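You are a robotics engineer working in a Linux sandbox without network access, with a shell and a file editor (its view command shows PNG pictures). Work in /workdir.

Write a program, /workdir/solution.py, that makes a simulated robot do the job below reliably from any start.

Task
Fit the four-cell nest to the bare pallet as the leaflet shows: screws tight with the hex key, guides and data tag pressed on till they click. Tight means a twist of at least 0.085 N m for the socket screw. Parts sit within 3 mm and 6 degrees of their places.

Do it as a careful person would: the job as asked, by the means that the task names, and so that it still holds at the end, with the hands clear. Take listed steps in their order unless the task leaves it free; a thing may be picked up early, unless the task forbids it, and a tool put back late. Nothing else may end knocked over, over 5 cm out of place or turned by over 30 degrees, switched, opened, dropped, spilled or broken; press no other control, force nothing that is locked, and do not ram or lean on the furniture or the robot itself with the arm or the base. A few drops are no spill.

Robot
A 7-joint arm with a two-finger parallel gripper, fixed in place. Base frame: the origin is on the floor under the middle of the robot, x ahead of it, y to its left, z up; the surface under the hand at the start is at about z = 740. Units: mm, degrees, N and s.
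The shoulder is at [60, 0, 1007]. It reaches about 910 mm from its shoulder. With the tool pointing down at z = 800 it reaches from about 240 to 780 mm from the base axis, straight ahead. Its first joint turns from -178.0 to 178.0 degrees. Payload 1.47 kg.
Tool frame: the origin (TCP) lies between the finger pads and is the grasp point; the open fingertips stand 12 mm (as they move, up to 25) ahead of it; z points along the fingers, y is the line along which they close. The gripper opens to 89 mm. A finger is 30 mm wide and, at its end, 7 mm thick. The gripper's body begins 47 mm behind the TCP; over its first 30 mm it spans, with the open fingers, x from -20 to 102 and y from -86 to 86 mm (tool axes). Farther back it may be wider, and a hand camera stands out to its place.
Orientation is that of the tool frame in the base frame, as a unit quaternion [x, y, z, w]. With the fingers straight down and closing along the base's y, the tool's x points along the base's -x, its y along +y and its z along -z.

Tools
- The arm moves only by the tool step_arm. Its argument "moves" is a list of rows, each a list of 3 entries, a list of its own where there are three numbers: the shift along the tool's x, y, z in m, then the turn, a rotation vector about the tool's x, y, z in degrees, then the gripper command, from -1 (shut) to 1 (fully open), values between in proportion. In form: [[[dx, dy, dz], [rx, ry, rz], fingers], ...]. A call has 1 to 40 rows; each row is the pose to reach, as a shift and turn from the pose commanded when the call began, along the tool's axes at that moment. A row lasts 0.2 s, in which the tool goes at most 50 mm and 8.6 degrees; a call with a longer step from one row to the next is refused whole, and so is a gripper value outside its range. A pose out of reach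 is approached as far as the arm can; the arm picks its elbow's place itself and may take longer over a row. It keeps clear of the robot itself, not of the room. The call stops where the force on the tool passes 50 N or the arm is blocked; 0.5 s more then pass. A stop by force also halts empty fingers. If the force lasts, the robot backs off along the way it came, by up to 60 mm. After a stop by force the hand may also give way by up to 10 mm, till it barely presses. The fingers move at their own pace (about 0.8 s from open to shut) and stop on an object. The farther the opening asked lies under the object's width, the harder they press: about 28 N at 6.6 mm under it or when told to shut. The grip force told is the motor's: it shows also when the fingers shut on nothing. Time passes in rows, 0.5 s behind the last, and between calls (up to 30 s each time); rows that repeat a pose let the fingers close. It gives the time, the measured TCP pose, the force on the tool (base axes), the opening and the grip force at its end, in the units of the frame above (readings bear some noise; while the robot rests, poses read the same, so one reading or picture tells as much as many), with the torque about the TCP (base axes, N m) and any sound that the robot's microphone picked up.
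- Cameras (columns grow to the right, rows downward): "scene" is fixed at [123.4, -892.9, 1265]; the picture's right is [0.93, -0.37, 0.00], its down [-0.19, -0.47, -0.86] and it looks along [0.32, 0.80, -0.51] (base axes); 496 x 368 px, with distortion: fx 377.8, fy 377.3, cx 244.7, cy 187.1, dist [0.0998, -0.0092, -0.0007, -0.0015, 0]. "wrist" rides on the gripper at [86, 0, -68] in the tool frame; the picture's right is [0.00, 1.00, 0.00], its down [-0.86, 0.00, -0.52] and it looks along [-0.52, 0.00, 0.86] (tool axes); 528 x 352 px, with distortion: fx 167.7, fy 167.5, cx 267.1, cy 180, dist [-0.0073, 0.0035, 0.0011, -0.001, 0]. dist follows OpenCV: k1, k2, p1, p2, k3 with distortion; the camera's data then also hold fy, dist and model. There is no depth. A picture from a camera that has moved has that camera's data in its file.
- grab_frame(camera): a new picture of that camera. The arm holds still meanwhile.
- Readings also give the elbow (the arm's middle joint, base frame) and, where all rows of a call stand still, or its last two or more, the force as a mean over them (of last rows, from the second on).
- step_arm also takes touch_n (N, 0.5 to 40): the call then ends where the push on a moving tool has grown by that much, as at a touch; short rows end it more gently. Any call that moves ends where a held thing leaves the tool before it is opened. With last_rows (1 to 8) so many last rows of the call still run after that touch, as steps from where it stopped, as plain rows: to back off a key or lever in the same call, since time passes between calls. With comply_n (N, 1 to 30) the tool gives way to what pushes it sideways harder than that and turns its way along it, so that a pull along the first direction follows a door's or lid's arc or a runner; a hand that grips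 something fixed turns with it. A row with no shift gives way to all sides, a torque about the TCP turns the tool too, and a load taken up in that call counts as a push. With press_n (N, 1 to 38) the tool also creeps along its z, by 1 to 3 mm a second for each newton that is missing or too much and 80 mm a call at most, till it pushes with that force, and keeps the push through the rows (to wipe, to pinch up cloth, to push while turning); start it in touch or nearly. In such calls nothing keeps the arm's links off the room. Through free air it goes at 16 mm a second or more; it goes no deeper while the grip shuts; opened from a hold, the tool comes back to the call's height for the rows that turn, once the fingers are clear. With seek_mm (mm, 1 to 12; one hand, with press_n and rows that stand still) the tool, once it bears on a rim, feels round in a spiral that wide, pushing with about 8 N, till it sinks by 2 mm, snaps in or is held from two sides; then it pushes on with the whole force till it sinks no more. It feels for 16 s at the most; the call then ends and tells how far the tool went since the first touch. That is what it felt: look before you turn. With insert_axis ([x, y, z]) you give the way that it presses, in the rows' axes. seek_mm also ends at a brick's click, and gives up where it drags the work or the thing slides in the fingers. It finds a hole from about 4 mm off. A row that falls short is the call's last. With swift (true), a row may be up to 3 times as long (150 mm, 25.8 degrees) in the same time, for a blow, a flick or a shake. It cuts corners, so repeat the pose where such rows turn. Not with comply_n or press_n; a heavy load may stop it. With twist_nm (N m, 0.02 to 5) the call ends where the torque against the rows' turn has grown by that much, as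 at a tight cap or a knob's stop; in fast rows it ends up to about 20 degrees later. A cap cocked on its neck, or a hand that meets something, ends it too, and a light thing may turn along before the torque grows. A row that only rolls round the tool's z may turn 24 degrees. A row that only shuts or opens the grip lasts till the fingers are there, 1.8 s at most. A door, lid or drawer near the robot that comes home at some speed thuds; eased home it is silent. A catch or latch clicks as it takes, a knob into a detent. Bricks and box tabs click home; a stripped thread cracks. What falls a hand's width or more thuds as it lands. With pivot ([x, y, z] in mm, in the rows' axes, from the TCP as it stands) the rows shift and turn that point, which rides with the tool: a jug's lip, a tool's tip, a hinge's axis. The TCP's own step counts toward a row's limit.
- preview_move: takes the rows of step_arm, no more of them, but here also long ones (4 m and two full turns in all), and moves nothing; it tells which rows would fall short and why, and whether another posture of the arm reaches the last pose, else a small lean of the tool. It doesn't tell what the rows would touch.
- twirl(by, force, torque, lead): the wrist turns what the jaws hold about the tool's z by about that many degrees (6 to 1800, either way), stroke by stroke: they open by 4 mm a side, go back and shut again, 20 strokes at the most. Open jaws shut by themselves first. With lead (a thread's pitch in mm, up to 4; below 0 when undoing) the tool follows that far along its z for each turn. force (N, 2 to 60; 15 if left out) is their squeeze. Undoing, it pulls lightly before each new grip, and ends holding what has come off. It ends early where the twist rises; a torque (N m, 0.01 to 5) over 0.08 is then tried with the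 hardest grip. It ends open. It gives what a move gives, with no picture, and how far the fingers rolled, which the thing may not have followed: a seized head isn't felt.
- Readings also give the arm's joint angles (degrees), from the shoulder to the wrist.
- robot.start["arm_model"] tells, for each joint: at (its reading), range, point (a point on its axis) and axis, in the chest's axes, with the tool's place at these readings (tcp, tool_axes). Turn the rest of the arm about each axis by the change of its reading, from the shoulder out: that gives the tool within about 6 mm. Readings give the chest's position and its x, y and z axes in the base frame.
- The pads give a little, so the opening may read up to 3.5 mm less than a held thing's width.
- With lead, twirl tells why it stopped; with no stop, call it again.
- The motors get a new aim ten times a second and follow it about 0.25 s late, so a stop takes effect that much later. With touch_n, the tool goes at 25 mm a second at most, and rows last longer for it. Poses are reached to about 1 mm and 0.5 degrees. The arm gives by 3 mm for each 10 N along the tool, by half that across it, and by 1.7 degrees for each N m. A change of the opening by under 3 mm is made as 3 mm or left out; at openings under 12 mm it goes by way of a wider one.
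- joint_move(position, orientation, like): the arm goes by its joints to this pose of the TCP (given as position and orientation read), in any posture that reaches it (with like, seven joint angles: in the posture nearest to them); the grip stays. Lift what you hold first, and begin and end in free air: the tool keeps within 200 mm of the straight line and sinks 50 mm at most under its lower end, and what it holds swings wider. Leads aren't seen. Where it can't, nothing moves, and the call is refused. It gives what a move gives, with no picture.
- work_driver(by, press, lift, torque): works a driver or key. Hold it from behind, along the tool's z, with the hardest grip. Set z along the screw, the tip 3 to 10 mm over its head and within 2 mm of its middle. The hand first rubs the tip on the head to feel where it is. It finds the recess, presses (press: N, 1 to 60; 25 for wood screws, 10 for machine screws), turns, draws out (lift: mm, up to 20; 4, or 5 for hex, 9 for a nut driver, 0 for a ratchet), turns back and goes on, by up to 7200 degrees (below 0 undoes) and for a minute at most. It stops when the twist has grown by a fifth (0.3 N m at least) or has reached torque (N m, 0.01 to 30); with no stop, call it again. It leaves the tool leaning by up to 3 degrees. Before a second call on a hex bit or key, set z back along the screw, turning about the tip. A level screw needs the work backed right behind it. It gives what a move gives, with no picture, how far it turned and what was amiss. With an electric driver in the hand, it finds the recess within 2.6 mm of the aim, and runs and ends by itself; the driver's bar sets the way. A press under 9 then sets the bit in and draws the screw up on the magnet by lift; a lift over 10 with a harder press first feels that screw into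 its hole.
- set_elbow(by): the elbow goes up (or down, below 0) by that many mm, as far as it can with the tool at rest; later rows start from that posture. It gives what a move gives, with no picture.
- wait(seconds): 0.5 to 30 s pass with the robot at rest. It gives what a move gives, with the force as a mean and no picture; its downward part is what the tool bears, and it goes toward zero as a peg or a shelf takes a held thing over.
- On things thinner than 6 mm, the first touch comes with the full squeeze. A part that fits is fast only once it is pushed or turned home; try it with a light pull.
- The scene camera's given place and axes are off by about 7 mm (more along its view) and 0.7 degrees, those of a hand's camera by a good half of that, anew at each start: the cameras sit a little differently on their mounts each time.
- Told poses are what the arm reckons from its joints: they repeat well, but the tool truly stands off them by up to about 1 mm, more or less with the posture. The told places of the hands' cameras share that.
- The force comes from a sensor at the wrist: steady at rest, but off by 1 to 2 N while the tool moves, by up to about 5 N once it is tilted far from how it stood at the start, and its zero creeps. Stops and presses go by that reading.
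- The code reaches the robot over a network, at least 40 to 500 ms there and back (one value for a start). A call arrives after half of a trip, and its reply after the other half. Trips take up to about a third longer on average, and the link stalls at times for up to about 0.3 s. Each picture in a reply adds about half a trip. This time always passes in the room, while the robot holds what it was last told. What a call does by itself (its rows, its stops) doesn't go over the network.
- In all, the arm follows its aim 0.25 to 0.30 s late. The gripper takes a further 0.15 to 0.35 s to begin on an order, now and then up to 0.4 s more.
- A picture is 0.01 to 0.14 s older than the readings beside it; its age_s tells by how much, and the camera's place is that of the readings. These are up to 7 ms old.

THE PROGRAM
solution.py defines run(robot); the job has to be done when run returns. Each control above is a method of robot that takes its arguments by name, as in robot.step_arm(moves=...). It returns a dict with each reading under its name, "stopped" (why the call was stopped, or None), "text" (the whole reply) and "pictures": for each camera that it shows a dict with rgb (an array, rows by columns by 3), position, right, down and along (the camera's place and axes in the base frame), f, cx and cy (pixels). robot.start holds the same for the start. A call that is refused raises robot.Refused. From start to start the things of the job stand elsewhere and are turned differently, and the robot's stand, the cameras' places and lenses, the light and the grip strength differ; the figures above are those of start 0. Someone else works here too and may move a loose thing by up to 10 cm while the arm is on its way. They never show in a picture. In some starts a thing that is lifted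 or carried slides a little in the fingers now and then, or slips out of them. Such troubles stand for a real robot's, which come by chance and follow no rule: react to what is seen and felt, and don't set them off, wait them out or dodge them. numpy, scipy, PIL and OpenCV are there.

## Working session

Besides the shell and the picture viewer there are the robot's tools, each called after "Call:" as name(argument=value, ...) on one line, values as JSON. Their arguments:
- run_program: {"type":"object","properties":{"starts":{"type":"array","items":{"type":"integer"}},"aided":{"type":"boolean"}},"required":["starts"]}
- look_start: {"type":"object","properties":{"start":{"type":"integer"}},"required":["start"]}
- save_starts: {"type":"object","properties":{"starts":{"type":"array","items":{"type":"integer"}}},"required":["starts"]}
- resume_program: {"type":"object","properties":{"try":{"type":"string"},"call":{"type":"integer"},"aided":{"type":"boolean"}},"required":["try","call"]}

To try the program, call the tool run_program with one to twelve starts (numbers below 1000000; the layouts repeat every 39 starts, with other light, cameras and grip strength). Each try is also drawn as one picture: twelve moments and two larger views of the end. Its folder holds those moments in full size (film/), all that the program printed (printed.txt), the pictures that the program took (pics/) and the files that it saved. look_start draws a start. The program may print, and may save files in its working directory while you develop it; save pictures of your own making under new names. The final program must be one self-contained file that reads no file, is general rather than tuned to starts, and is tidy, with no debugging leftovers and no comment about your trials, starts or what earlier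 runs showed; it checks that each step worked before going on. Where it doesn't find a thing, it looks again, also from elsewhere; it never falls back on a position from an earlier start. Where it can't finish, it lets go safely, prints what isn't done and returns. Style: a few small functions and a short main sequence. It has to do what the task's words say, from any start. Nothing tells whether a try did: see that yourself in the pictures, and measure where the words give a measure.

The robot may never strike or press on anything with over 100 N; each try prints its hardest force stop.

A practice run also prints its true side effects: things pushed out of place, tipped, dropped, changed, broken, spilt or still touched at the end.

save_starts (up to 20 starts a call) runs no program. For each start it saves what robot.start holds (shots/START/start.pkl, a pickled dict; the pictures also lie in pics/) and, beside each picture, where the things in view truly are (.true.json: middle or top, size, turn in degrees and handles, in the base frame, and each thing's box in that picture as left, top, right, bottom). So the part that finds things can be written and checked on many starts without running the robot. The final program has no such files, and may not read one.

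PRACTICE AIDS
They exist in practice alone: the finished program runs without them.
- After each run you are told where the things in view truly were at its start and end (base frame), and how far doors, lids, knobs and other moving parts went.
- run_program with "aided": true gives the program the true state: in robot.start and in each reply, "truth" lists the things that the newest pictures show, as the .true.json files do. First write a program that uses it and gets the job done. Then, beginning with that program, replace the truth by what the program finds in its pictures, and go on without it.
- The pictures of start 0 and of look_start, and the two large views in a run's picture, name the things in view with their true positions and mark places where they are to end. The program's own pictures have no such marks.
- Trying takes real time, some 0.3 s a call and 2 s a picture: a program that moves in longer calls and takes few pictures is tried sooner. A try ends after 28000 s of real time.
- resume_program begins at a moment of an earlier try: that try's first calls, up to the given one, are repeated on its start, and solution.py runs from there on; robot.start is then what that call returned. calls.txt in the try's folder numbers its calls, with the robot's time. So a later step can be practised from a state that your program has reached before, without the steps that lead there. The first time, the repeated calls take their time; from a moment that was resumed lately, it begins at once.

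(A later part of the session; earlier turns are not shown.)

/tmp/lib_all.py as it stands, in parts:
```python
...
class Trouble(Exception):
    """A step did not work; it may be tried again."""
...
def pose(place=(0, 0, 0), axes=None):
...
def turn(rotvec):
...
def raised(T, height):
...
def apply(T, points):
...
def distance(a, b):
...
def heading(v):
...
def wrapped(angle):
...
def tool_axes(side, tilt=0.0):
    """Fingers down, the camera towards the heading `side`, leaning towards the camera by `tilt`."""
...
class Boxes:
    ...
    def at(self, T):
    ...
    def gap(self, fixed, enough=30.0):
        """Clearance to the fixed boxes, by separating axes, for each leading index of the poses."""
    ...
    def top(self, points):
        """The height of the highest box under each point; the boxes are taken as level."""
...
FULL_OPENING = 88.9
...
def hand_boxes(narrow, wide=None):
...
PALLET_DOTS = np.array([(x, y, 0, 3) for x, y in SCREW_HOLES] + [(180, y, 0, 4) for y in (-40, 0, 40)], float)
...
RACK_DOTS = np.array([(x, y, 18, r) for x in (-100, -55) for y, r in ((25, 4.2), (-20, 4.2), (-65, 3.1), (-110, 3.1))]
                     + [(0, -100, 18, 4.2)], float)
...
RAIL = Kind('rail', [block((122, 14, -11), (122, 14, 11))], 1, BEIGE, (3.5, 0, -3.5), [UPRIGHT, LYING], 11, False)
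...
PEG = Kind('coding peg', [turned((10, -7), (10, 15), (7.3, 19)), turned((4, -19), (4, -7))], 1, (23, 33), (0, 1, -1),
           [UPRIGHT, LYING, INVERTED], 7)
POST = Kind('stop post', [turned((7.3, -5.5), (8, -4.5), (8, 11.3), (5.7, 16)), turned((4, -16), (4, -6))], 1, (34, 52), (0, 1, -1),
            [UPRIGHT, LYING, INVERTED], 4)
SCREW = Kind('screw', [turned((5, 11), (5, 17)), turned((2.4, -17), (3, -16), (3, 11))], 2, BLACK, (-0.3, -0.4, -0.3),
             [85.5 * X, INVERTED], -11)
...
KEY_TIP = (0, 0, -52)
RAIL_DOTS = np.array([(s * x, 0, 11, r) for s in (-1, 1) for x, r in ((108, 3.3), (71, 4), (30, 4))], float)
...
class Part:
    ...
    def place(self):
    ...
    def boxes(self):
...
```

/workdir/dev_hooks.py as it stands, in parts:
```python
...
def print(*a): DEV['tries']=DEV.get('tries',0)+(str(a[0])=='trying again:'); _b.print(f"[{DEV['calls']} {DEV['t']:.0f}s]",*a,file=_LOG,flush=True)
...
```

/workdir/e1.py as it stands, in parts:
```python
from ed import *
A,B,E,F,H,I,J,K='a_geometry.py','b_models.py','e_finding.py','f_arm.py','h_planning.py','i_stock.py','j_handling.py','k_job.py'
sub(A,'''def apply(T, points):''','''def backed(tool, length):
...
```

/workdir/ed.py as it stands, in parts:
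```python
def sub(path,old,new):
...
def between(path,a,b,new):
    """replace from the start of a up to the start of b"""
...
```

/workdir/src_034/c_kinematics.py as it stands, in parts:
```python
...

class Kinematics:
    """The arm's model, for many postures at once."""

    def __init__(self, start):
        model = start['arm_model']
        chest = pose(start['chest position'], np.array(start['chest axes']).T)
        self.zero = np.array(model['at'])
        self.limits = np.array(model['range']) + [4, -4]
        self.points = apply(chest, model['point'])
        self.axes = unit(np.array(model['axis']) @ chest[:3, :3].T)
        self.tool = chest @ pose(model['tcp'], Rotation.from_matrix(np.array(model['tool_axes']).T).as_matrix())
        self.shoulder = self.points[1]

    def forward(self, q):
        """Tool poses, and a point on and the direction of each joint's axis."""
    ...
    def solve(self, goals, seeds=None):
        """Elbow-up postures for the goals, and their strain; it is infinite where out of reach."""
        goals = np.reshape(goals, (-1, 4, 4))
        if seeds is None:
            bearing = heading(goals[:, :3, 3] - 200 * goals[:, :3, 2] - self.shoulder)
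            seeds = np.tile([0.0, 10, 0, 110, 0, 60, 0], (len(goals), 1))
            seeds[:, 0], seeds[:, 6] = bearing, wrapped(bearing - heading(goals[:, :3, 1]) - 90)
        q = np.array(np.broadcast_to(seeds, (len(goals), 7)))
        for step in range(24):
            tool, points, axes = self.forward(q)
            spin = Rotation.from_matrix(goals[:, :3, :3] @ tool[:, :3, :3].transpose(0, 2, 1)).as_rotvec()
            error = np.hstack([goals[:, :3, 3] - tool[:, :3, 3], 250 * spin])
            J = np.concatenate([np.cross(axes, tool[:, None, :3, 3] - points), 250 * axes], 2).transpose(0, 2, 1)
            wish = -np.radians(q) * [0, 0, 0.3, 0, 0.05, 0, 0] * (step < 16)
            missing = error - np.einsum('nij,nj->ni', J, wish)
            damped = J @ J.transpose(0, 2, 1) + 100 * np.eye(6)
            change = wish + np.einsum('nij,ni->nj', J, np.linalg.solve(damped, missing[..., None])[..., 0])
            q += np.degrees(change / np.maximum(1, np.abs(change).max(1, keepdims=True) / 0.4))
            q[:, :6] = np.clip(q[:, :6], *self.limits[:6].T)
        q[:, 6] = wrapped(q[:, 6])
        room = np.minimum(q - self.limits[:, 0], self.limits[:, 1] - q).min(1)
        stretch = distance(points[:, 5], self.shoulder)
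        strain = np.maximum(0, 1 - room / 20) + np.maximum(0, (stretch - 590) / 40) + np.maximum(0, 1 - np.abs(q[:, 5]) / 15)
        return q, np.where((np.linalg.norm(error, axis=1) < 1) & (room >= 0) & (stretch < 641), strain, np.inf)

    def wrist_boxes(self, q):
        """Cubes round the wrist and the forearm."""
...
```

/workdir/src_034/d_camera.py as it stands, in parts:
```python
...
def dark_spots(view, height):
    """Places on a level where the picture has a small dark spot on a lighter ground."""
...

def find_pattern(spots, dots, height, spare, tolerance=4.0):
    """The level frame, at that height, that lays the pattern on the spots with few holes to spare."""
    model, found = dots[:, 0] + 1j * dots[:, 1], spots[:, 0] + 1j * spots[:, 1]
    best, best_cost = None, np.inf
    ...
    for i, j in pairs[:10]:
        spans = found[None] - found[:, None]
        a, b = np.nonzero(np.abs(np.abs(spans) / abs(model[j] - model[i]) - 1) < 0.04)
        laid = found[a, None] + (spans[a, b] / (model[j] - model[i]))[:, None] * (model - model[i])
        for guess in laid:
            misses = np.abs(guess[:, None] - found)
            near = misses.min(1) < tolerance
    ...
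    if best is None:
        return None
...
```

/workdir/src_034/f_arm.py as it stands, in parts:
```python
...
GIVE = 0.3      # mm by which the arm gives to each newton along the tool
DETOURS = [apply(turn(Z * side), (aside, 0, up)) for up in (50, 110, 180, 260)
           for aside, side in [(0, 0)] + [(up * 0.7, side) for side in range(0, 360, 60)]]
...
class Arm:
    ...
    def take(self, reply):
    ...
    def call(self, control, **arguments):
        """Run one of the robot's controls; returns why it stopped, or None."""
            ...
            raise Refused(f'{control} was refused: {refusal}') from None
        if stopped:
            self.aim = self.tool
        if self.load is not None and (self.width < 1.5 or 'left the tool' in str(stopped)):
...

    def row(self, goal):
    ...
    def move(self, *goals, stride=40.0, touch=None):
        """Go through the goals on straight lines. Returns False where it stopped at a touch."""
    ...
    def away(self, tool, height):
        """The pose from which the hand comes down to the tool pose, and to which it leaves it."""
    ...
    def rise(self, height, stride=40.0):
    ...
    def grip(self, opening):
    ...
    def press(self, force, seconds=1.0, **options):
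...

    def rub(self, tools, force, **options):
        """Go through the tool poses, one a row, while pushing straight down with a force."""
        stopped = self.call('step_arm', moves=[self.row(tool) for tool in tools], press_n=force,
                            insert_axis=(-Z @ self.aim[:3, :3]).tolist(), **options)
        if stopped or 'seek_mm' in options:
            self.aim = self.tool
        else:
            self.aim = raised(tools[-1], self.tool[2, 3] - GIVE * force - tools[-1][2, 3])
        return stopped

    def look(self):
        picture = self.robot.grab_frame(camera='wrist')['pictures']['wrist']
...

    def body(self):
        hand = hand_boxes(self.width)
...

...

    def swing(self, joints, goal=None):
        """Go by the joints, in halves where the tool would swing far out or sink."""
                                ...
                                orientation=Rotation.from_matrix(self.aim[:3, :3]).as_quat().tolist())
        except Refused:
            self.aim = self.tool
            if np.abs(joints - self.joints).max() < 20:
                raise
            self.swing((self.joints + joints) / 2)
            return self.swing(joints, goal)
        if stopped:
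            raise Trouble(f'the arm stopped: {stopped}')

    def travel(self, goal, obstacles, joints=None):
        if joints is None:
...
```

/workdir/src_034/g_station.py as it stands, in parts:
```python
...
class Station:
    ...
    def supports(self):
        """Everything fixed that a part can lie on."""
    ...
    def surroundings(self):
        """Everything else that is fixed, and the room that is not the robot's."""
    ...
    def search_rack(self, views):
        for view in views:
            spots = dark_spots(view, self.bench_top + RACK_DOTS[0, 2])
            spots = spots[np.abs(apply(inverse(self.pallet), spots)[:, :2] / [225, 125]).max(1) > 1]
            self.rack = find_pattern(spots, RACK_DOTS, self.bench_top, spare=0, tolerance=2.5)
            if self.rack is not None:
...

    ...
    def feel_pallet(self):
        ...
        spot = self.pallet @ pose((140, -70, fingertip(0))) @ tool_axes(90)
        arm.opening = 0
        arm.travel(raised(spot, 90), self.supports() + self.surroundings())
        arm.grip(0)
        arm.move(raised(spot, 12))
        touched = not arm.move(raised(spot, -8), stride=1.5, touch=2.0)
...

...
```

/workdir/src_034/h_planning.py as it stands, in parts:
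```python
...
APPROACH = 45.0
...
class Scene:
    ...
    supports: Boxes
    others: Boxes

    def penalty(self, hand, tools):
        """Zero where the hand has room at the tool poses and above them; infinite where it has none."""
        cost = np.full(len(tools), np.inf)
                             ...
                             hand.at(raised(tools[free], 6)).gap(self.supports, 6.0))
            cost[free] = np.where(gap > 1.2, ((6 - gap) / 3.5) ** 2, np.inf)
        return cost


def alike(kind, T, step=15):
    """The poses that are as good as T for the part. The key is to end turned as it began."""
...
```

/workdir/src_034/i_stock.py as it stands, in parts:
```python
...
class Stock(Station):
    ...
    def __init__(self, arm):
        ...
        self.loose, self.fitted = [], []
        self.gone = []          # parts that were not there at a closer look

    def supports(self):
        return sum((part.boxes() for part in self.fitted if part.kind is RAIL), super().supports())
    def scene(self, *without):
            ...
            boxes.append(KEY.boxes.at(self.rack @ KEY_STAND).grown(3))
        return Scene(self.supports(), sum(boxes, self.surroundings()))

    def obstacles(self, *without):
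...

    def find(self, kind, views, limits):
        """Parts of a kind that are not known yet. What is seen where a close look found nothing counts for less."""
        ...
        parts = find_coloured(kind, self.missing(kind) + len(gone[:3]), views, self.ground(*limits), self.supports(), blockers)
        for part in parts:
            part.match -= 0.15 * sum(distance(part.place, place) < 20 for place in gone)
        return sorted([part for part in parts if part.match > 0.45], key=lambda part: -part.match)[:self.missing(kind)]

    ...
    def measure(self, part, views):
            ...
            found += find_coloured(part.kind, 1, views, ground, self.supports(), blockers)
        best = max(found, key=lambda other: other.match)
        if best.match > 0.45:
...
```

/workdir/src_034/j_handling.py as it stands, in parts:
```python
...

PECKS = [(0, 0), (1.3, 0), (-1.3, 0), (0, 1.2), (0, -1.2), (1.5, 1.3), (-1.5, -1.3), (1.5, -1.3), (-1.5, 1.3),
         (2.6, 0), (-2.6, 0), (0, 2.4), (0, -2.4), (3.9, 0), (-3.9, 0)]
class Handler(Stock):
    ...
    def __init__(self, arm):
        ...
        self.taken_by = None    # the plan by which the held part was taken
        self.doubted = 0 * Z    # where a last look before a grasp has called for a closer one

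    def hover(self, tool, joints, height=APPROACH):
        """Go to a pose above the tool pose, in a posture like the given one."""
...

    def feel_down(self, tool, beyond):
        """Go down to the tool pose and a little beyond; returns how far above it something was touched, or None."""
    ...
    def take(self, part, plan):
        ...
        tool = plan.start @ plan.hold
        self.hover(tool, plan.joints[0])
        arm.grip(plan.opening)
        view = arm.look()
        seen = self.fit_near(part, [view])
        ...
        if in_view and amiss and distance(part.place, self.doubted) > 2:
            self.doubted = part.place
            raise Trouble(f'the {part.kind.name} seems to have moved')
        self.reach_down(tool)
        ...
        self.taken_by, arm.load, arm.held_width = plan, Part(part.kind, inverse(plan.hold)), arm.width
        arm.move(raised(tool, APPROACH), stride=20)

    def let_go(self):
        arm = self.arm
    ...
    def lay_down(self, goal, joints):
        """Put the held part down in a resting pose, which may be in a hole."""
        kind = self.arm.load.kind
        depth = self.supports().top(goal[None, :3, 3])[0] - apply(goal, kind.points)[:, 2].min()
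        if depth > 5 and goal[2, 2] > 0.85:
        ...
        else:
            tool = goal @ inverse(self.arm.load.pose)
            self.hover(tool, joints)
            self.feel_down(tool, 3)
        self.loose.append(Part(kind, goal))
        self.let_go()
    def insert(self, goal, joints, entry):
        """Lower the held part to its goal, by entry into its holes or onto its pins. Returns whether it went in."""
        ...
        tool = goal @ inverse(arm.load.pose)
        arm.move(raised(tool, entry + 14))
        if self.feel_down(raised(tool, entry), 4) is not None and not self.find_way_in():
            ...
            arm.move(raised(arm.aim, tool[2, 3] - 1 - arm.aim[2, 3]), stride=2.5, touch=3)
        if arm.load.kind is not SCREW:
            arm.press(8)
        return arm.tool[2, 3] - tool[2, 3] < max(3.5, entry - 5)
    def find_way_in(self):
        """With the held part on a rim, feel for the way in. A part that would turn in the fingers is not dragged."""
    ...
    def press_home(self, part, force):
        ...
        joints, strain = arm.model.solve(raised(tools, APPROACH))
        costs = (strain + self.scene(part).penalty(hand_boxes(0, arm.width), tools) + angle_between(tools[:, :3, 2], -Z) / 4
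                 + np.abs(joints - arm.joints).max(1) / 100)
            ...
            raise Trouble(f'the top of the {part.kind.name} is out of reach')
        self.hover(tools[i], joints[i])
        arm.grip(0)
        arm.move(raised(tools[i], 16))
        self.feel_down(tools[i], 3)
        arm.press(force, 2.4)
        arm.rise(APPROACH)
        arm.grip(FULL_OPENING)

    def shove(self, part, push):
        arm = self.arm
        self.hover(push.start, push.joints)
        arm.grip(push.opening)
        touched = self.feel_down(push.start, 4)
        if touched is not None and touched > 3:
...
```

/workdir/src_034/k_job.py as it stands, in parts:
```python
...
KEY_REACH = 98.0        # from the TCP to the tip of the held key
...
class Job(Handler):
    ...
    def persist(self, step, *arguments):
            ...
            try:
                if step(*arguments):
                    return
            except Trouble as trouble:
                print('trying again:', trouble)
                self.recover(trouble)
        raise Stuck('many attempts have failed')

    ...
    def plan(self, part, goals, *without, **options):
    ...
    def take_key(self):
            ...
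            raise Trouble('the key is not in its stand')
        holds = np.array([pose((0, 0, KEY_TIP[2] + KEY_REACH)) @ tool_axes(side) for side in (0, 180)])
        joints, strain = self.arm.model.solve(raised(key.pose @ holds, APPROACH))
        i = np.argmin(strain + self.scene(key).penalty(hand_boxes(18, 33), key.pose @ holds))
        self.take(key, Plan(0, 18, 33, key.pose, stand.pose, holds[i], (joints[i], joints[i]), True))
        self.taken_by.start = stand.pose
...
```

```bash
cd /workdir && cat dev_hooks.py dev_trace.py exp_full.py exp_jam.py; cat sm.sh lg.sh ed.py simjob.py
```

```text
# ================= DEV HOOKS
import pickle, time as _time, builtins as _b, sys as _sys
np.set_printoptions(precision=2,suppress=True,linewidth=220)
_LOG=open('log.txt','w'); DEV={'views':0,'truth':{},'t':0.0,'calls':0}
class Watchdog(BaseException): pass
def print(*a): DEV['tries']=DEV.get('tries',0)+(str(a[0])=='trying again:'); _b.print(f"[{DEV['calls']} {DEV['t']:.0f}s]",*a,file=_LOG,flush=True)
_STD=('time_s','position','orientation','wrist_force','moment','width','grasp_force','joint angles','elbow','chest position','chest axes',"joints allow a turn about the tool's z of",'mean force','stops so far')
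class Spy:
    def __init__(s,robot): s.r=robot; s.start=robot.start; s.Refused=robot.Refused; s.note(robot.start)
    def note(s,r):
        if 'time_s' in r: DEV['t']=r['time_s']
        if r.get('truth'):
            DEV['last_truth']=r['truth']
            for t in r['truth']:
                if t['name'] in('leaflet','hex key','bare pallet'):
                    o=DEV.get('T'+t['name']); DEV['T'+t['name']]=t
                    if o and t['name']!='hex key' and distance(o['centre'],t['centre'])>1.1 or o and t['name']=='hex key' and t['centre'][2]<798 and (distance(o['centre'],t['centre'])>2.5 or abs(o['yaw']-t['yaw'])>4): print('    MOVED',t['name'],o['centre'],o['yaw'],'->',t['centre'],t['yaw'],t['tilt'])
            for t in r['truth']: DEV['truth'][(t['name'],tuple(t['centre']))]=t
    def __getattr__(s,n):
        f=getattr(s.r,n)
        def g(**k):
            r=f(**k); s.note(r); DEV['calls']+=1
            if DEV['t']>DEV.get('limit',2500) or DEV.get('tries',0)>DEV.get('maxtries',14): print('WATCHDOG'); raise Watchdog
            if n not in('grab_frame',):
                extra=[x.split('; the commanded')[0].replace('the force on the tool changed by as much as was asked','touch') for x in r['text'].split('\n') if x.split(':')[0] not in _STD and x!='every row is in reach']
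                extra=[x for x in extra if not x.endswith(': touch')]
                if extra or DEV.get('verbose'): print('    ',n,{a:b for a,b in k.items() if a in('touch_n','press_n','seek_mm','by','torque')},r.get('position'),'F',r.get('wrist_force'),'w',r.get('width'),extra)
            return r
        return g
_look=Arm.look
def _dev_look(self):
    v=_look(self); v.index=DEV['views']; DEV['views']+=1
    pickle.dump(dict(rgb=v.rgb.astype(np.uint8),told=v.told,focal=v.focal,centre=v.centre,distortion=v.distortion,opening=v.opening,mount=self.mount,correction=self.correction,read_tool=self.tool,truth=DEV.get('last_truth'),call=DEV['calls'],joints=self.joints),open(f'view{v.index:03d}.pkl','wb'))
    return v
Arm.look=_dev_look
KINDS={k.name:k for k in COUNTS}
def dump_state(st,robot,name):
    arm=st.arm; P=lambda L:[(p.kind.name,p.pose,p.match) for p in L]
    pickle.dump(dict(pallet=st.pallet,rack=st.rack,leaflet=st.leaflet,mount=arm.mount,correction=arm.correction,first=0,loose=P(st.loose),fitted=P(st.fitted),calls=DEV['calls'],opening=arm.opening,truth=list(DEV['truth'].values()),start={k:v for k,v in robot.start.items() if k!='pictures'}),open(name,'wb'))
def restore(robot,path,cls):
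    S=pickle.load(open(path,'rb')); now=robot.start
    pic=dict(rgb=np.zeros((4,4,3)),right=X,down=Y,along=Z,position=X,f=1,cx=1,cy=1)
    robot.start={**S['start'],**{k:v for k,v in now.items() if k!='pictures'},'pictures':{'wrist':pic},'arm_model':S['start']['arm_model']}
    arm=Arm(robot); arm.mount=S['mount']; arm.correction=S['correction']; arm.opening=S['opening']; st=cls(arm)
    st.pallet,st.rack,st.leaflet=S['pallet'],S['rack'],S['leaflet']
    st.loose=[Part(KINDS[n],T,m) for n,T,m in S['loose']]; st.fitted=[Part(KINDS[n],T,m) for n,T,m in S['fitted']]
    DEV['calls']=S['calls']
    return st
TNAME={'rail':'nest rail','screw':'socket screw'}
def vs_truth(kind,T,tag='',tool=None):
    TT=[t for t in DEV.get('last_truth',[]) if t['name']==TNAME.get(kind.name,kind.name)]
    if not TT: return
    t=min(TT,key=lambda t:distance(t['centre'],T[:3,3]))
    print('   ',tag,kind.name,'true-est',t['centre']-T[:3,3],'tilt',t['tilt'],round(angle_between(T[:3,2],Z),1),'yaw',t['yaw'],round(heading(T[:3,0]),1),'' if tool is None else ('in tool',((t['centre']-T[:3,3])@tool[:3,:3]).round(1)))

def uv(st,p): return apply(inverse(st.pallet),p).round()
def tl(T): return round(np.degrees(np.arctan2(-T[2,0],-T[2,2])))
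def wrap(cls,name,before=None,after=None):
    f=getattr(cls,name)
    def g(self,*a,**k):
        if before: before(self,*a,**k)
        r=f(self,*a,**k)
        if after: after(self,r,*a,**k)
        return r
    g.__name__=name; setattr(cls,name,g)
def _snap(s,r,step,slot=None):
    if slot is None: return
    DEV.pop('drive',None); dump_state(s,s.arm.robot,f"state{DEV['calls']}.pkl"); vs_truth(slot.kind,slot.pose,'DONE')
wrap(Job,'persist',lambda s,step,slot=None:print('===',step.__name__,*(() if slot is None else (slot.kind.name,uv(s,slot.pose[:3,3])))),_snap)
wrap(Job,'set_up',None,lambda s,r:(dump_state(s,s.arm.robot,'state.pkl'),print('set up',[(p.kind.name[-5:],uv(s,p.place).tolist(),round(p.match,2)) for p in s.loose],'MISSING',{k.name:s.missing(k) for k in COUNTS if s.missing(k)})))
wrap(Job,'take',lambda s,p,pl:print('take',p.kind.name,uv(s,p.place),'m%.2f'%p.match,'cost %.1f'%pl.cost,'w',pl.width,pl.opening,'tilts',tl(pl.start@pl.hold),tl(pl.goal@pl.hold),'to',uv(s,pl.goal[:3,3]),'view',DEV['views']),lambda s,r,p,pl:print('   width',s.arm.width))
wrap(Job,'shove',lambda s,p,pu:print('SHOVE',p.kind.name,uv(s,p.place),uv(s,pu.end[:3,3])-uv(s,pu.start[:3,3]),pu.on_shank,pu.opening,tl(pu.start)))
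wrap(Job,'clear_away',lambda s,p:print('CLEAR',p.kind.name,uv(s,p.place)))
wrap(Job,'look_for_missing',lambda s,*a:print('LOOK FOR',{k.name:s.missing(k) for k in COUNTS if s.missing(k)},'view',DEV['views']),lambda s,r,*a:print('   still missing',{k.name:s.missing(k) for k in COUNTS if s.missing(k)}))
wrap(Job,'fit_near',None,lambda s,r,p,V,*a:print('    near',V[0].index,(r.place-p.place).round(1),'m%.2f'%r.match))
wrap(Job,'feel_down',None,lambda s,r,*a:print('    felt',r if r is None else round(r,1)))
wrap(Arm,'press',lambda s,*a,**k:DEV.update(p0=s.tool[:3,3].copy()),lambda s,r,*a,**k:print('    pressed',a,k,(s.tool[:3,3]-DEV['p0']).round(1),s.force))
def _hold(st):
    arm=st.arm; DEV['load0']=arm.load.pose.copy()
    if arm.load.kind is KEY: return
    v=arm.look(); T=v.tool@arm.load.pose; vs_truth(arm.load.kind,T,'hold',v.tool)
    v.hand=v.hand.grown(-1.5)
    f=fit_rail(T,[v],st.blockers()) if arm.load.kind is RAIL else fit_outline(arm.load.kind,T,[v],st.blockers(),FREE*20,(3,2,1.5))
    print('    inhand fit',v.index,((f.place-T[:3,3])@v.tool[:3,:3]).round(1),rotation_between(T,f.pose).round(1),round(f.match,2),'tilt',tl(v.tool))
    pickle.dump(dict(kind=arm.load.kind.name,load=arm.load.pose,pick=st.taken_by.start@st.taken_by.hold),open(f'hold{v.index:03d}.pkl','wb'))
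def _held(st,r):
    arm=st.arm
    if arm.load.kind is KEY and 'drive' not in DEV: print('    key tip in tool',apply(arm.load.pose,KEY_TIP).round(1)); vs_truth(KEY,arm.tool@arm.load.pose,'hold',arm.tool)
wrap(Job,'check_hold',_hold,_held)
wrap(Job,'find_way_in',None,lambda s,r:print('    way in',r))
wrap(Job,'put_back',lambda s:s.arm.load is not None and (print('PUT BACK'),DEV.pop('drive',0)))

def _rub(s,r,tools,force,**k):
    if s.load is not None and s.load.kind is KEY and 'drive' in DEV: print('    rub',len(tools),force,'e',apply(s.load.pose,KEY_TIP).round(1),'hover',DEV['hov'],'aim',(apply(tools[0]@s.load.pose,KEY_TIP)-DEV['drive']).round(1),'end',(apply(s.tool@s.load.pose,KEY_TIP)-DEV['drive']).round(1),s.force,s.twist,bool(r))
wrap(Arm,'rub',lambda s,*a,**k:s.load is not None and DEV.update(hov=(apply(s.tool@s.load.pose,KEY_TIP)-DEV.get('drive',0)).round(1)),_rub)
wrap(Job,'tighten',lambda s,p:DEV.update(drive0=apply(p.pose,(0,0,17))))
wrap(Job,'key_tip',lambda s:DEV.update(drive=DEV['drive0']))
wrap(Job,'is_tight',None,lambda s,r,t,f:print('    is_tight',r,'eased to',s.arm.twist,'free',f))
_run=run
def run(robot):
    try: _run(Spy(robot))
    except Watchdog: pass
def run(robot):
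    robot=Spy(robot); st=restore(robot,'/workdir/runs/034_start21/state.pkl',Job); arm=st.arm
    def tr(tag): print(tag,arm.tool[:3,3],arm.force,arm.twist,arm.width,[(t['centre'],t['yaw'],t['tilt']) for t in DEV['last_truth'] if t['name']=='stop post' and distance(t['centre'][:2],(489,228))<20])
    try:
        p=st.inspect(min((p for p in st.loose if p.kind is POST),key=lambda p:distance(p.place,(489,228,763))))
        p.pose=pose((*p.place[:2],763))
        pl=st.plan(p,st.slots(POST,POST_HOLES,22,12)[0].goals()); tool=pl.start@pl.hold
        st.hover(tool,pl.joints[0]); arm.grip(pl.opening); st.reach_down(tool)
        for F in (20,30,38,38):
            arm.grip(0); tr('gripped')
            for k in range(4):
                s=arm.call('step_arm',moves=[arm.row(arm.aim)]*15,press_n=F,insert_axis=(Z@arm.aim[:3,:3]).tolist()); arm.aim=arm.tool; tr(f'pull {F} {s}')
                if arm.tool[2,3]>tool[2,3]+22 or arm.width<5: break
            if arm.width>5 and abs(arm.force[2])<5: break
            arm.grip(24); arm.move(raised(tool,8)); st.reach_down(tool)
        arm.grip(30); arm.rise(50)
    except Watchdog: pass
#!/bin/bash
# summary of the troubles in each run of a batch
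for d in $(ls -d runs/$1_start* | sort -V); do echo "## $d $(tail -1 $d/log.txt | cut -c1-90)"; grep -h "trying again\|while \|SHOVE\|CLEAR\|MOVED\|WATCHDOG\|viewpoint\|FAKE\|MISSING {'" $d/log.txt | sed 's/set up .*MISSING/MISSING/; s/trying again: //' | cut -c1-110 | awk '{k=$0; sub(/^\[[^]]*\]/,"",k); if(k==p){n++}else{if(n>0)print "      x" n+1; n=0; print "  " $0}; p=k} END{if(n>0)print "      x" n+1}' | head -${2:-12}; done
#!/bin/bash
# lg.sh run -> short log
grep -v -E "near |felt |pressed|rub |inhand|hold |width |is_tight|step_arm.*(snap|torque grew)|key tip|way in True|MOVED hex" runs/$1/log.txt | sed -E 's/ +/ /g; s/true-est//; s/\. / /g; s/\.\]/]/g' | cut -c1-${2:-170}
def sub(path,old,new):
    path='/workdir/src/'+path if not path.startswith('/') else path
    s=open(path).read(); assert s.count(old)==1,(path,old[:60],s.count(old)); open(path,'w').write(s.replace(old,new))
def between(path,a,b,new):
    """replace from the start of a up to the start of b"""
    path='/workdir/src/'+path if not path.startswith('/') else path
    s=open(path).read(); assert s.count(a)==1,(a,s.count(a)); i=s.index(a); j=s.index(b,i+1) if b else len(s); open(path,'w').write(s[:i]+new+s[j:])
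# kinematic dry run of the planning logic on the saved layouts
import sys,builtins
from world import *
exec(open("src/z_main.py").read())
def dry(n,sign):
    st,_=world(n,sign); log=[]; arm=st.arm; arm.tool=pose((450,0,1000)); arm.clicks=0
    st.loose=[p for p in st.loose if p.kind is not RAIL]
    for s in st.slots(RAIL,RAIL_PLACES,0,12): st.fitted.append(Part(RAIL,s.pose))
    st.inspect=lambda p:p
    def take(p,pl): st.loose.remove(p); arm.load=Part(p.kind,inverse(pl.hold)); st.taken_by=pl; arm.tool=pl.goal@pl.hold; st.last=(p,pl)
    def lay(goal,j):
        p,pl=st.last; st.loose.append(Part(p.kind,goal)); arm.load=None
        log.append(f"stage:{p.kind.name[-5:]}{uv(st,p.place)[:2].astype(int).tolist()}w{pl.width:.0f}c{pl.cost:.0f}")
    def shove(p,pu):
        way=(pu.end[:3,3]-pu.start[:3,3]); log.append(f"PUSH:{p.kind.name[-5:]}{uv(st,p.place)[:2].astype(int).tolist()}{(way@st.pallet[:3,:3])[:2].round().astype(int).tolist()}{'s' if pu.on_shank else ''}")
        p.pose=pose(way*(1-3/np.linalg.norm(way))*(0.4 if pu.on_shank else 1))@p.pose
    def settle_in(slot,known):
        part=Part(slot.kind,slot.pose); st.loose=[o for o in st.loose if o is not known]
        if slot.kind is KEY: st.loose.append(part); log.append('KEYMOVE') if known is None else 0
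        else: st.fitted.append(part)
        if known is None and st.last[1].cost>6: log.append(f"hard:{slot.kind.name[-5:]}{uv(st,st.last[0].place)[:2].astype(int).tolist()}c{st.last[1].cost:.0f}")
        return True
    st.take,st.lay_down,st.shove,st.settle_in=take,lay,shove,settle_in
    st.insert=lambda *a:True; st.let_go=lambda:setattr(arm,'load',None); st.recover=lambda t:log.append('TROUBLE')
    t=time.time()
    for name,step,slot in steps(st)[2:]:
        if step.__name__=='tighten' or not any(p.kind is slot.kind for p in st.loose): continue
        try: st.persist(step,slot)
        except Stuck: log.append('STUCK'); break
    print(n,sign,round(time.time()-t),' '.join(log[:14]),len(log),flush=True)
for n in eval(sys.argv[1]):
    for sign in eval(sys.argv[2]):
        try: dry(n,sign)
        except IndexError as e: print(n,'no truth',e)
```

```bash
cd /workdir && ./sm.sh 034 8 | head -70; grep -n "refused" runs/034_start12/log.txt | head -3 | cut -c1-330; python3 - <<'E'
import pickle
S=pickle.load(open('runs/034_start12/state.pkl','rb'))
print(S['start']['arm_model']['range'])
E
./lg.sh 034_start23 200 | tail -22
```

```text
## runs/034_start12 [348 702s] WATCHDOG
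  [114 217s] it slipped out of the fingers
  [184 341s] the screw does not go in
      x2
  [244 455s] joint_move was refused: it found no way there; nothing moved
      x12
  [348 702s] WATCHDOG
## runs/034_start13 [659 1218s] the nest is fitted
  [291 541s] the key has shifted in the fingers
  [297 552s]     MOVED hex key [523.0, -385.0, 828.0] 0.0 -> [523.0, -384.0, 796.0] 0.0 2
  [299 554s] while recovering: it slipped out of the fingers
  [300 555s] while recovering: the arm stopped: stopped in row 3: the held thing left the tool; the commanded po
  [410 808s]     MOVED hex key [523.0, -384.0, 828.0] 0.0 -> [523.0, -384.0, 796.0] 0.0 0
## runs/034_start14 [788 1743s] the nest is fitted
  [166 343s] CLEAR hex key [390.  30.  26.]
  [185 389s]     MOVED hex key [362.0, -184.0, 806.0] 0.0 -> [362.0, -184.0, 796.0] 0.0 0
  [187 392s]     MOVED hex key [363.0, -185.0, 796.0] 0.0 -> [360.0, -185.0, 796.0] 0.0 3
  [188 394s]     MOVED hex key [360.0, -185.0, 796.0] 0.0 -> [356.0, -185.0, 796.0] 0.0 7
  [216 448s]     MOVED hex key [362.0, -184.0, 807.0] 0.0 -> [363.0, -185.0, 796.0] 0.0 0
  [218 452s]     MOVED hex key [363.0, -185.0, 796.0] 0.0 -> [356.0, -183.0, 796.0] 0.0 8
  [247 508s]     MOVED hex key [362.0, -184.0, 806.0] 0.0 -> [362.0, -184.0, 796.0] 0.0 0
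  [321 657s]     MOVED hex key [472.0, -284.0, 826.0] 0.0 -> [472.0, -284.0, 797.0] 0.0 0
## runs/034_start15 [711 1518s] the nest is fitted
  [128 235s] SHOVE screw [363. -53. -22.] [  0. -75.   0.] False 50 -26
  [141 286s] SHOVE screw [369. -65. -22.] [ 5. 39.  0.] True 50 26
  [154 332s] SHOVE screw [367. -59. -22.] [13. 30.  0.] True 0 -40
  [209 458s] CLEAR screw [497. -34. -26.]
  [232 526s] it is no longer where it was seen
  [456 1071s]     MOVED hex key [641.0, 238.0, 825.0] 45.0 -> [642.0, 238.0, 796.0] 45.0 0
## runs/034_start16 [740 1409s] the nest is fitted
  [199 342s] it is no longer where it was seen
      x2
  [310 576s] the key has shifted in the fingers
  [318 591s]     MOVED hex key [522.0, -385.0, 826.0] 0.0 -> [522.0, -385.0, 796.0] 0.0 1
  [465 956s]     MOVED hex key [523.0, -385.0, 824.0] 0.0 -> [523.0, -385.0, 797.0] 0.0 0
## runs/034_start17 [622 1239s] the nest is fitted
  [377 823s]     MOVED hex key [521.0, -485.0, 829.0] 0.0 -> [521.0, -485.0, 796.0] 0.0 0
## runs/034_start18 [625 1200s] the nest is fitted
  [131 216s] CLEAR side guide [ 355. -179.  -21.]
  [404 838s]     MOVED hex key [677.0, 133.0, 829.0] 45.0 -> [677.0, 133.0, 796.0] 45.0 0
## runs/034_start19 [473 704s] WATCHDOG
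  [32 47s] the rack is not to be seen
      x15
  [473 704s] WATCHDOG
## runs/034_start20 [702 1384s] the nest is fitted
  [135 231s] SHOVE screw [252. -93. -26.] [  0. -57.   0.] False 0 0
  [416 900s]     MOVED hex key [522.0, -335.0, 827.0] 0.0 -> [522.0, -335.0, 796.0] 0.0 0
## runs/034_start21 [894 1788s] WATCHDOG
  [170 299s] SHOVE screw [366.  11. -22.] [  3. -39.   0.] True 50 -56
  [172 323s]     MOVED hex key [606.0, 203.0, 796.0] 45.0 -> [608.0, 203.0, 796.0] 64.0 3
  [173 323s] the arm stopped: stopped in row 4: the force on the tool passed its limit at 63 N (the readings are
  [173 325s]     MOVED hex key [608.0, 203.0, 796.0] 64.0 -> [607.0, 202.0, 796.0] 76.0 3
  [181 336s] SHOVE screw [366.  11. -22.] [ 0. 27.  0.] False 50 -41
  [261 493s]     MOVED hex key [606.0, 202.0, 829.0] 45.0 -> [606.0, 203.0, 796.0] 45.0 0
  [438 950s]     MOVED hex key [607.0, 203.0, 828.0] 45.0 -> [607.0, 203.0, 796.0] 45.0 0
  [579 1193s] the arm stopped: stopped in row 3: the force on the tool passed its limit at 50 N (the readings ar
## runs/034_start22 [698 1381s] the nest is fitted
  [384 837s]     MOVED hex key [522.0, -385.0, 829.0] 0.0 -> [522.0, -385.0, 796.0] 0.0 0
  [474 993s] the side guide seems to have moved
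## runs/034_start23 [511 957s] WATCHDOG
  [139 215s] the screw does not go in
  [418 815s] the key has shifted in the fingers
  [419 816s] while putting back: the pose is out of reach
      x2
  [422 825s]     MOVED hex key [383.0, 552.0, 836.0] 165.0 -> [383.0, 552.0, 796.0] 165.0 68
  [423 827s]     MOVED hex key [383.0, 552.0, 796.0] 165.0 -> [383.0, 552.0, 792.0] 165.0 68
  [447 864s]     MOVED hex key [747.0, 132.0, 830.0] 45.0 -> [748.0, 132.0, 797.0] 45.0 1
  [459 877s] the pose is out of reach
105:[244 455s] trying again: joint_move was refused: it found no way there; nothing moved
107:[253 477s] trying again: joint_move was refused: it found no way there; nothing moved
109:[263 501s] trying again: joint_move was refused: it found no way there; nothing moved
[[-175.0, 175.0], [-116.0, 118.0], [-175.0, 175.0], [-3.0, 181.0], [-175.0, 175.0], [-95.0, 178.0], [-175.0, 175.0]]
[468 892s] trying again: the pose is out of reach
[472 898s] take hex key [390 31 26] m0.80 cost 0.0 w 18 33 tilts 2 0 to [390 30 26] view 94
[472 898s] trying again: the pose is out of reach
[476 903s] take hex key [390 31 26] m0.85 cost 0.0 w 18 33 tilts 2 0 to [390 30 26] view 96
[476 903s] trying again: the pose is out of reach
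[480 909s] take hex key [390 31 26] m0.77 cost 0.0 w 18 33 tilts 2 0 to [390 30 26] view 98
[480 909s] trying again: the pose is out of reach
[485 917s] take hex key [390 31 26] m0.80 cost 0.0 w 18 33 tilts 2 0 to [390 30 26] view 100
[485 917s] trying again: the pose is out of reach
[490 925s] take hex key [390 31 26] m0.78 cost 0.0 w 18 33 tilts 2 0 to [390 30 26] view 102
[490 925s] trying again: the pose is out of reach
[494 931s] take hex key [390 31 26] m0.82 cost 0.0 w 18 33 tilts 2 0 to [390 30 26] view 104
[494 931s] trying again: the pose is out of reach
[498 937s] take hex key [390 31 26] m0.78 cost 0.0 w 18 33 tilts 2 0 to [390 30 26] view 106
[498 937s] trying again: the pose is out of reach
[502 942s] take hex key [391 31 26] m0.82 cost 0.0 w 18 33 tilts 2 0 to [390 30 26] view 108
[502 942s] trying again: the pose is out of reach
[506 949s] take hex key [391 31 26] m0.81 cost 0.0 w 18 33 tilts 2 0 to [390 30 26] view 110
[506 949s] trying again: the pose is out of reach
[510 954s] take hex key [391 31 26] m0.84 cost 0.0 w 18 33 tilts 2 0 to [390 30 26] view 112
[510 954s] trying again: the pose is out of reach
[511 957s] WATCHDOG
```

```bash
cd /workdir && cat > p1.py <<'E'
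from ed import *
sub('c_kinematics.py',"""        self.limits = np.array(model['range']) + [4, -4]
""","""        self.limits = np.array(model['range']) + [4, -4]
        self.limits[3, 1] = MOST_BEND
""")
sub('c_kinematics.py',"""class Kinematics:""","""MOST_BEND = 166.0       # of the elbow, before the arm comes too near to itself
MOST_STRETCH = 644.0    # from the shoulder to the wrist


class Kinematics:""")
sub('c_kinematics.py',"(stretch < 641)","(stretch < MOST_STRETCH)")

# pattern with a heading
sub('d_camera.py','''def find_pattern(spots, dots, height, spare, tolerance=4.0):
    """The level frame, at that height, that lays the pattern on the spots with few holes to spare."""''',
'''def find_pattern(spots, dots, height, spare, tolerance=4.0, towards=None):
    """The level frame, at that height and about that heading, that lays the pattern on the spots with few holes to spare."""''')
sub('d_camera.py','''        a, b = np.nonzero(np.abs(np.abs(spans) / abs(model[j] - model[i]) - 1) < 0.04)
        laid = found[a, None] + (spans[a, b] / (model[j] - model[i]))[:, None] * (model - model[i])
        for guess in laid:
''','''        spins = spans / (model[j] - model[i])
        facing = towards is None or np.abs(wrapped(np.angle(spins, deg=True) - towards)) < 20
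        a, b = np.nonzero((np.abs(np.abs(spins) - 1) < 0.04) & facing)
        for guess in found[a, None] + spins[a, b, None] * (model - model[i]):
''')
sub('g_station.py','''        for view in views:
            spots = dark_spots(view, self.bench_top + RACK_DOTS[0, 2])''','''        for spare, view in itertools.product(range(3), views):
            spots = dark_spots(view, self.bench_top + RACK_DOTS[0, 2])''')
sub('g_station.py',"self.bench_top, spare=0, tolerance=2.5)","self.bench_top, spare, 2.5, heading(self.pallet[:3, 0]))")
sub('g_station.py','''        arm.opening = 0
        arm.travel(raised(spot, 90), self.supports() + self.surroundings())
        arm.grip(0)
''','''        arm.travel(raised(spot, 90), self.supports() + self.surroundings(), opening=0)
''')

# arm
between('f_arm.py','    def rub(self','    def look(self','''    def rub(self, tools, force, **options):
        """Go through the tool poses, one a row, while pushing straight down with a force; below zero it pulls."""
        stopped = self.call('step_arm', moves=[self.row(tool) for tool in tools], press_n=abs(force),
                            insert_axis=(-np.sign(force) * Z @ self.aim[:3, :3]).tolist(), **options)
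        if stopped or 'seek_mm' in options:
            self.aim = self.tool
        else:
            self.aim = raised(tools[-1], self.tool[2, 3] - GIVE * force - tools[-1][2, 3])
        return stopped

''')
between('f_arm.py','    def body(self)','    def swing(self','''    def body(self, *openings):
        """The hand and its load; with openings, the room that the fingers take while they move between those."""
        openings = openings or [self.width]
        hand = hand_boxes(min(openings), max(openings))
        return hand if self.load is None else hand + self.load.boxes()

    def clearance(self, q, obstacles, *openings):
        """How far hand, load and wrist keep from the obstacles in each posture."""
        return np.minimum(self.body(*openings).at(self.model.forward(q)[0]).gap(obstacles),
                          self.model.wrist_boxes(q).gap(obstacles))

    def free_above(self, tool, joints, obstacles, opening):
        """How far above the tool pose the hand has room to swing and to take the opening, and the posture there."""
        heights = np.arange(0, 121, 10.0)
        q, strain = self.model.solve([self.away(tool, height) for height in heights], joints)
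        q[0], strain[0] = joints, 0
        passing = self.clearance(q, obstacles, opening)
        open_way = np.logical_and.accumulate(np.isfinite(strain) & (passing > min(passing[0], 2) - 1))
        room = self.clearance(q, obstacles, self.width, opening)
        i = np.where(open_way, np.minimum(room, 12) - heights / 100, -np.inf).argmax()
        return heights[i], q[i]

    def route(self, joints, obstacles):
        """Postures that lead to the given one, round the obstacles."""
        ends = np.array([self.joints, joints])
        margin = min(16.0, self.clearance(ends, obstacles).min() - 3)

        def is_clear(a, b):
            return self.clearance(np.linspace(a, b, int(np.abs(b - a).max() / 3) + 4), obstacles).min() >= margin

        if is_clear(*ends):
            return [joints]
        detours = []
        for end, tool in zip(ends, self.model.forward(ends)[0]):
            q, strain = self.model.solve([pose(shift) @ tool for shift in DETOURS], end)
            detours.append([(0, end)] + [(np.linalg.norm(shift) + 40 * cost, stop) for shift, stop, cost
                                         in zip(DETOURS, q, strain) if np.isfinite(cost) and is_clear(end, stop)])
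        for (first, a), (second, b) in sorted(itertools.product(*detours), key=lambda way: way[0][0] + way[1][0])[:300]:
            if is_clear(a, b):
                return [stop for length, stop in ((first, a), (second, b)) if length] + [joints]
        raise Trouble('there is no clear way')

''')
between('f_arm.py','        except Refused:\n','        if stopped:\n            raise Trouble(f\'the arm stopped','''        except Refused:
            goal, self.aim = self.aim, self.tool
            if np.abs(joints - self.joints).max() < 20:
                return self.move(goal)
            self.swing((self.joints + joints) / 2)
            return self.swing(joints, goal)
''')
between('f_arm.py','    def travel(self',None,'''    def travel(self, goal, obstacles, joints=None, opening=None):
        """Go to the goal round the obstacles. The fingers take the opening before the last stretch."""
        if joints is None:
            (joints,), (strain,) = self.model.solve(goal)
            if not np.isfinite(strain):
                raise Trouble('the pose is out of reach')
        arrival, joints = self.free_above(goal, joints, obstacles, self.width if opening is None else opening)
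        if self.clearance(joints[None], obstacles, self.width, self.width if opening is None else opening)[0] < -1:
            raise Trouble('there is no room for the hand')
        departure, _ = self.free_above(self.aim, self.joints, obstacles, self.width)
        if departure > 0:
            self.rise(departure, stride=20)
        *over, _ = self.route(joints, obstacles)
        for stop in over:
            self.swing(stop)
        self.swing(joints, self.away(goal, arrival))
        if opening is not None:
            self.grip(opening)
        if arrival > 0:
            self.move(goal, stride=20)


''')

# tabu
sub('h_planning.py','''    others: Boxes

''','''    others: Boxes
    failures: list          # tool poses at which something has gone wrong

''')
sub('h_planning.py','''((6 - gap) / 3.5) ** 2, np.inf)
''','''((6 - gap) / 3.5) ** 2, np.inf)
        for failure in self.failures:
            parallel = np.einsum('nij,ij->nj', tools[:, :3, :3], failure[:3, :3]).min(1) > 0.92
            cost += 3 * (parallel & (distance(tools[:, :3, 3], failure[:3, 3]) < 40))
''')
sub('i_stock.py','''at a closer look
''','''at a closer look
        self.failures = []
''')
sub('i_stock.py',"sum(boxes, self.surroundings()))","sum(boxes, self.surroundings()), self.failures)")

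# posts in holes
sub('i_stock.py','''    def find(self, kind, views, limits):''','''    def upended(self, part):
        """A post or peg that seems to stand on its head over a hole has its pin in that hole."""
        rails = [(rail.pose, RAIL_DOTS) for rail in self.fitted if rail.kind is RAIL]
        holes = np.vstack([apply(frame, dots[dots[:, 3] > 3.5, :3])
                           for frame, dots in [(self.pallet, PALLET_DOTS), (self.rack, RACK_DOTS)] + rails])
        hole = holes[distance(holes[:, :2], part.place[:2]).argmin()]
        if part.kind in (POST, PEG) and part.pose[2, 2] < -0.95 and distance(hole[:2], part.place[:2]) < 2.5:
            part.pose = pose((*part.place[:2], hole[2] + part.kind.seat))
        return part

    def find(self, kind, views, limits):''')
sub('i_stock.py',"        for part in parts:\n            part.match -= 0.15","        for part in map(self.upended, parts):\n            part.match -= 0.15")
sub('i_stock.py',"best = max(found, key=lambda other: other.match)","best = self.upended(max(found, key=lambda other: other.match))")

# handling
between('j_handling.py','    def hover(self','    def feel_down','''    def hover(self, tool, joints, height=APPROACH, opening=None):
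        """Go to a pose above the tool pose, in a posture like the given one; far out, it may be a little lower."""
        self.tried = tool
        aboves = [self.arm.away(tool, height - less) for less in (0, 6, 12, 18)]
        joints, strain = self.arm.model.solve(aboves, joints)
        i = np.isfinite(strain).argmax()
        if not np.isfinite(strain[i]):
            raise Trouble('the pose is out of reach')
        self.arm.travel(aboves[i], self.obstacles(), joints[i], opening)

''')
sub('j_handling.py','''        self.doubted = 0 * Z ''','''        self.tried = None       # the tool pose that was last made for
        self.doubted = 0 * Z ''')
sub('j_handling.py','''        self.hover(tool, plan.joints[0])
        arm.grip(plan.opening)
''','''        self.hover(tool, plan.joints[0], opening=plan.opening)
''')
sub('j_handling.py','''            self.doubted = part.place
''','''            self.doubted, self.tried = part.place, None
''')
sub('j_handling.py','''        arm.move(raised(tool, APPROACH), stride=20)

''','''        if self.depth_in_hole(part) and not self.draw_out(tool):
            self.loose.append(part)
            self.let_go()
            raise Trouble(f'the {part.kind.name} sticks in its hole')
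        arm.move(raised(tool, APPROACH), stride=20)

    def depth_in_hole(self, part):
        depth = self.supports().top(part.place[None])[0] - apply(part.pose, part.kind.points)[:, 2].min()
        return depth if depth > 5 and part.pose[2, 2] > 0.85 else 0

    def draw_out(self, tool):
        """Lift the held part in its hole; where it is wedged, with a steady pull. Returns whether it comes."""
        arm = self.arm
        if arm.move(raised(tool, 14), stride=3, touch=12):
            return True
        for _ in range(20):
            arm.press(-PULL, 8)
            if arm.tool[2, 3] > tool[2, 3] + 20:
                return True
        arm.move(arm.tool)
        return False

''')
between('j_handling.py',"        kind = self.arm.load.kind\n        depth","        else:\n            tool = goal","""        part = Part(self.arm.load.kind, goal)
        if self.depth_in_hole(part):
            if not self.insert(goal, joints, self.depth_in_hole(part)):
                raise Trouble(f'the {part.kind.name} does not go into its hole')
""")
sub('j_handling.py',"self.loose.append(Part(kind, goal))","self.loose.append(part)")
sub('j_handling.py',"PECKS = [","PULL = 21.0             # N, less than what makes a part slide in the fingers\nPECKS = [")
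between('j_handling.py',"        arm.move(raised(tool, entry + 14))","        if arm.load.kind is not SCREW:\n            arm.press(8)","""        arm.move(raised(tool, min(entry + 14, arm.aim[2, 3] - tool[2, 3])))
        if self.feel_down(raised(tool, entry), 4) is not None and not self.find_way_in():
            return False
        if arm.tool[2, 3] > tool[2, 3] + 1:
            arm.move(raised(arm.aim, tool[2, 3] - 1 - arm.aim[2, 3]), stride=2.5, touch=3)
        if arm.load.kind is SCREW and arm.tool[2, 3] > tool[2, 3] + 3:      # it leans in the fingers: set it straight
            arm.move(raised(tool, arm.tool[2, 3] + 0.5 - tool[2, 3]), stride=1)
            arm.move(raised(tool, -1), stride=2.5, touch=3)
""")
sub('j_handling.py','''        self.hover(tools[i], joints[i])
        arm.grip(0)
''','''        self.hover(tools[i], joints[i], opening=0)
''')
sub('j_handling.py',"penalty(hand_boxes(0, arm.width), tools)","penalty(hand_boxes(0), tools)")
sub('j_handling.py','''        arm.rise(APPROACH)
        arm.grip(FULL_OPENING)
''','''        arm.rise(APPROACH)
        if arm.clearance(arm.joints[None], self.obstacles(), 0, FULL_OPENING)[0] > 3:
            arm.grip(FULL_OPENING)
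''')
sub('j_handling.py','''        self.hover(push.start, push.joints)
        arm.grip(push.opening)
''','''        self.hover(push.start, push.joints, opening=push.opening)
''')
sub('k_job.py','''            try:
                if step(*arguments):
                    return
            except Trouble as trouble:
                print('trying again:', trouble)
''','''            self.tried = None
            try:
                if step(*arguments):
                    return
            except Trouble as trouble:
                print('trying again:', trouble)
                if self.tried is not None and not isinstance(trouble, Dropped):
                    self.failures.append(self.tried)
''')
between('k_job.py',"        holds = np.array([pose((0, 0, KEY_TIP[2]","        self.take(key, Plan","""        leans = np.array([0 * X, 2 * X, -2 * X, 2 * Y, -2 * Y] * 2)
        holds = np.array([pose((0, 0, KEY_TIP[2] + KEY_REACH)) @ tool_axes(side) @ turn(lean)
                          for side, lean in zip(np.repeat((0, 180), 5), leans)])
        joints, strain = self.arm.model.solve(raised(key.pose @ holds, APPROACH))
        i = np.argmin(strain + distance(leans, 0) + self.scene(key).penalty(hand_boxes(18, 33), key.pose @ holds))
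""")
E
python3 p1.py && ./build.sh dev_trace.py exp_full.py && cat exp_full.py; sed -n 1,12p exp_full.py; cat world.py | head -40
```

```text
2254 solution.py
_run=run
def run(robot):
    try: _run(Spy(robot))
    except Watchdog: pass
_run=run
def run(robot):
    try: _run(Spy(robot))
    except Watchdog: pass
# offline worlds from the saved starts' truth
from off import *
_S=pickle.load(open('runs/031_start8/state.pkl','rb'))
_t=[t for t in _S['truth'] if t['name']=='leaflet'][0]
LEAF=inverse(pose(_t['centre'])@turn(Z*_t['yaw']))@_S['leaflet']
NAMES={'nest rail':RAIL,'socket screw':SCREW,'side guide':GUIDE,'stop post':POST,'coding peg':PEG,'data tag':TAG}
def things(n):
    T={}
    for c in ('scene','wrist'):
        for t in json.load(open(f'shots/{n}/pics/000_{c}.true.json'))['things']: T[(t['name'],tuple(t['centre']))]=t
    return list(T.values())
def world(n,sign=1):
    S=pickle.load(open(f'shots/{n}/start.pkl','rb')); T=things(n)
    arm=Arm.__new__(Arm); arm.model=Kinematics(S); arm.load=None; arm.opening=arm.width=FULL_OPENING; arm.joints=np.array(S['joint angles']); arm.mount=_S['mount']
    st=Job(arm); get=lambda name:[t for t in T if t['name']==name]
    if get('bare pallet'): p=get('bare pallet')[0]; st.pallet=pose((*p['centre'][:2],770))@turn(Z*p['yaw'])
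    else: k=get('hex key')[0]; st.pallet=pose((*k['centre'][:2],770))@turn(Z*(k['yaw']-90))@pose((-390,-30,0))
    st.rack=st.pallet@pose((390,30,-30))
    L=get('leaflet'); st.leaflet=pose(L[0]['centre'])@turn(Z*L[0]['yaw'])@LEAF if L else st.pallet@pose((0,200,-30))
    st.loose=[Part(KEY,st.rack@KEY_STAND)]
    for t in T:
        if t['name'] in NAMES:
            k=NAMES[t['name']]; P=pose(t['centre'])@turn(Z*(t['yaw']+(180 if sign<0 and k is SCREW else 0)))@turn(X*t['tilt'])
            pts=apply(P,k.points)
            if k is SCREW and t['tilt']>60: P=raised(P,(st.supports().top(pts)-pts[:,2]).max())
            st.loose.append(Part(k,P))
    return st,bool(L)
if __name__=='__main__':
    for n in range(39):
        st,l=world(n); print(n,st.pallet[:2,3],round(heading(st.pallet[:3,0])),'leaf',uv(st,st.leaflet[:3,3])[:2] if l else None,[uv(st,p.place).astype(int).tolist() for p in st.loose if p.kind is SCREW])
```

```bash
cd /workdir && (python3 simjob.py "[21]" "[1]" & python3 simjob.py "[23]" "[1]"; wait) && cat > t_rack.py <<'E'
from off import *
import glob
S=pickle.load(open('runs/034_start12/state.pkl','rb'))
E
cat off.py; ls runs/034_start19 | head -5
```

```text
23 1 26 stage:screw[279, -190]w10c0 stage:guide[5, -196]w40c4 2
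21 1 35 stage:screw[365, 11]w10c2 stage:guide[93, -232]w64c2 stage: post[298, -136]w16c0 3
# offline job from a saved state
from vw import *
KINDS={k.name:k for k in COUNTS}
def offline(run,state,view=None):
    S=pickle.load(open(f'runs/{run}/{state}.pkl','rb'))
    arm=Arm.__new__(Arm); arm.model=Kinematics(S['start']); arm.mount=S['mount']; arm.correction=S['correction']; arm.load=None; arm.opening=arm.width=S['opening']
    if view is not None:
        d=pickle.load(open(f'runs/{run}/view{view:03d}.pkl','rb')); arm.joints=d['joints']; arm.tool=arm.aim=d['read_tool']; arm.width=d['opening']
    st=Job(arm); st.pallet,st.rack,st.leaflet=S['pallet'],S['rack'],S['leaflet']
    st.loose=[Part(KINDS[n],T,m) for n,T,m in S['loose']]; st.fitted=[Part(KINDS[n],T,m) for n,T,m in S['fitted']]
    return st
def uv(st,p): return apply(inverse(st.pallet),p).round()
def tl(T): return round(np.degrees(np.arctan2(-T[2,0],-T[2,2])))
def view(run,i): return load_view(f'runs/{run}/view{i:03d}.pkl')
calls.txt
film
film.png
log.txt
pics
```

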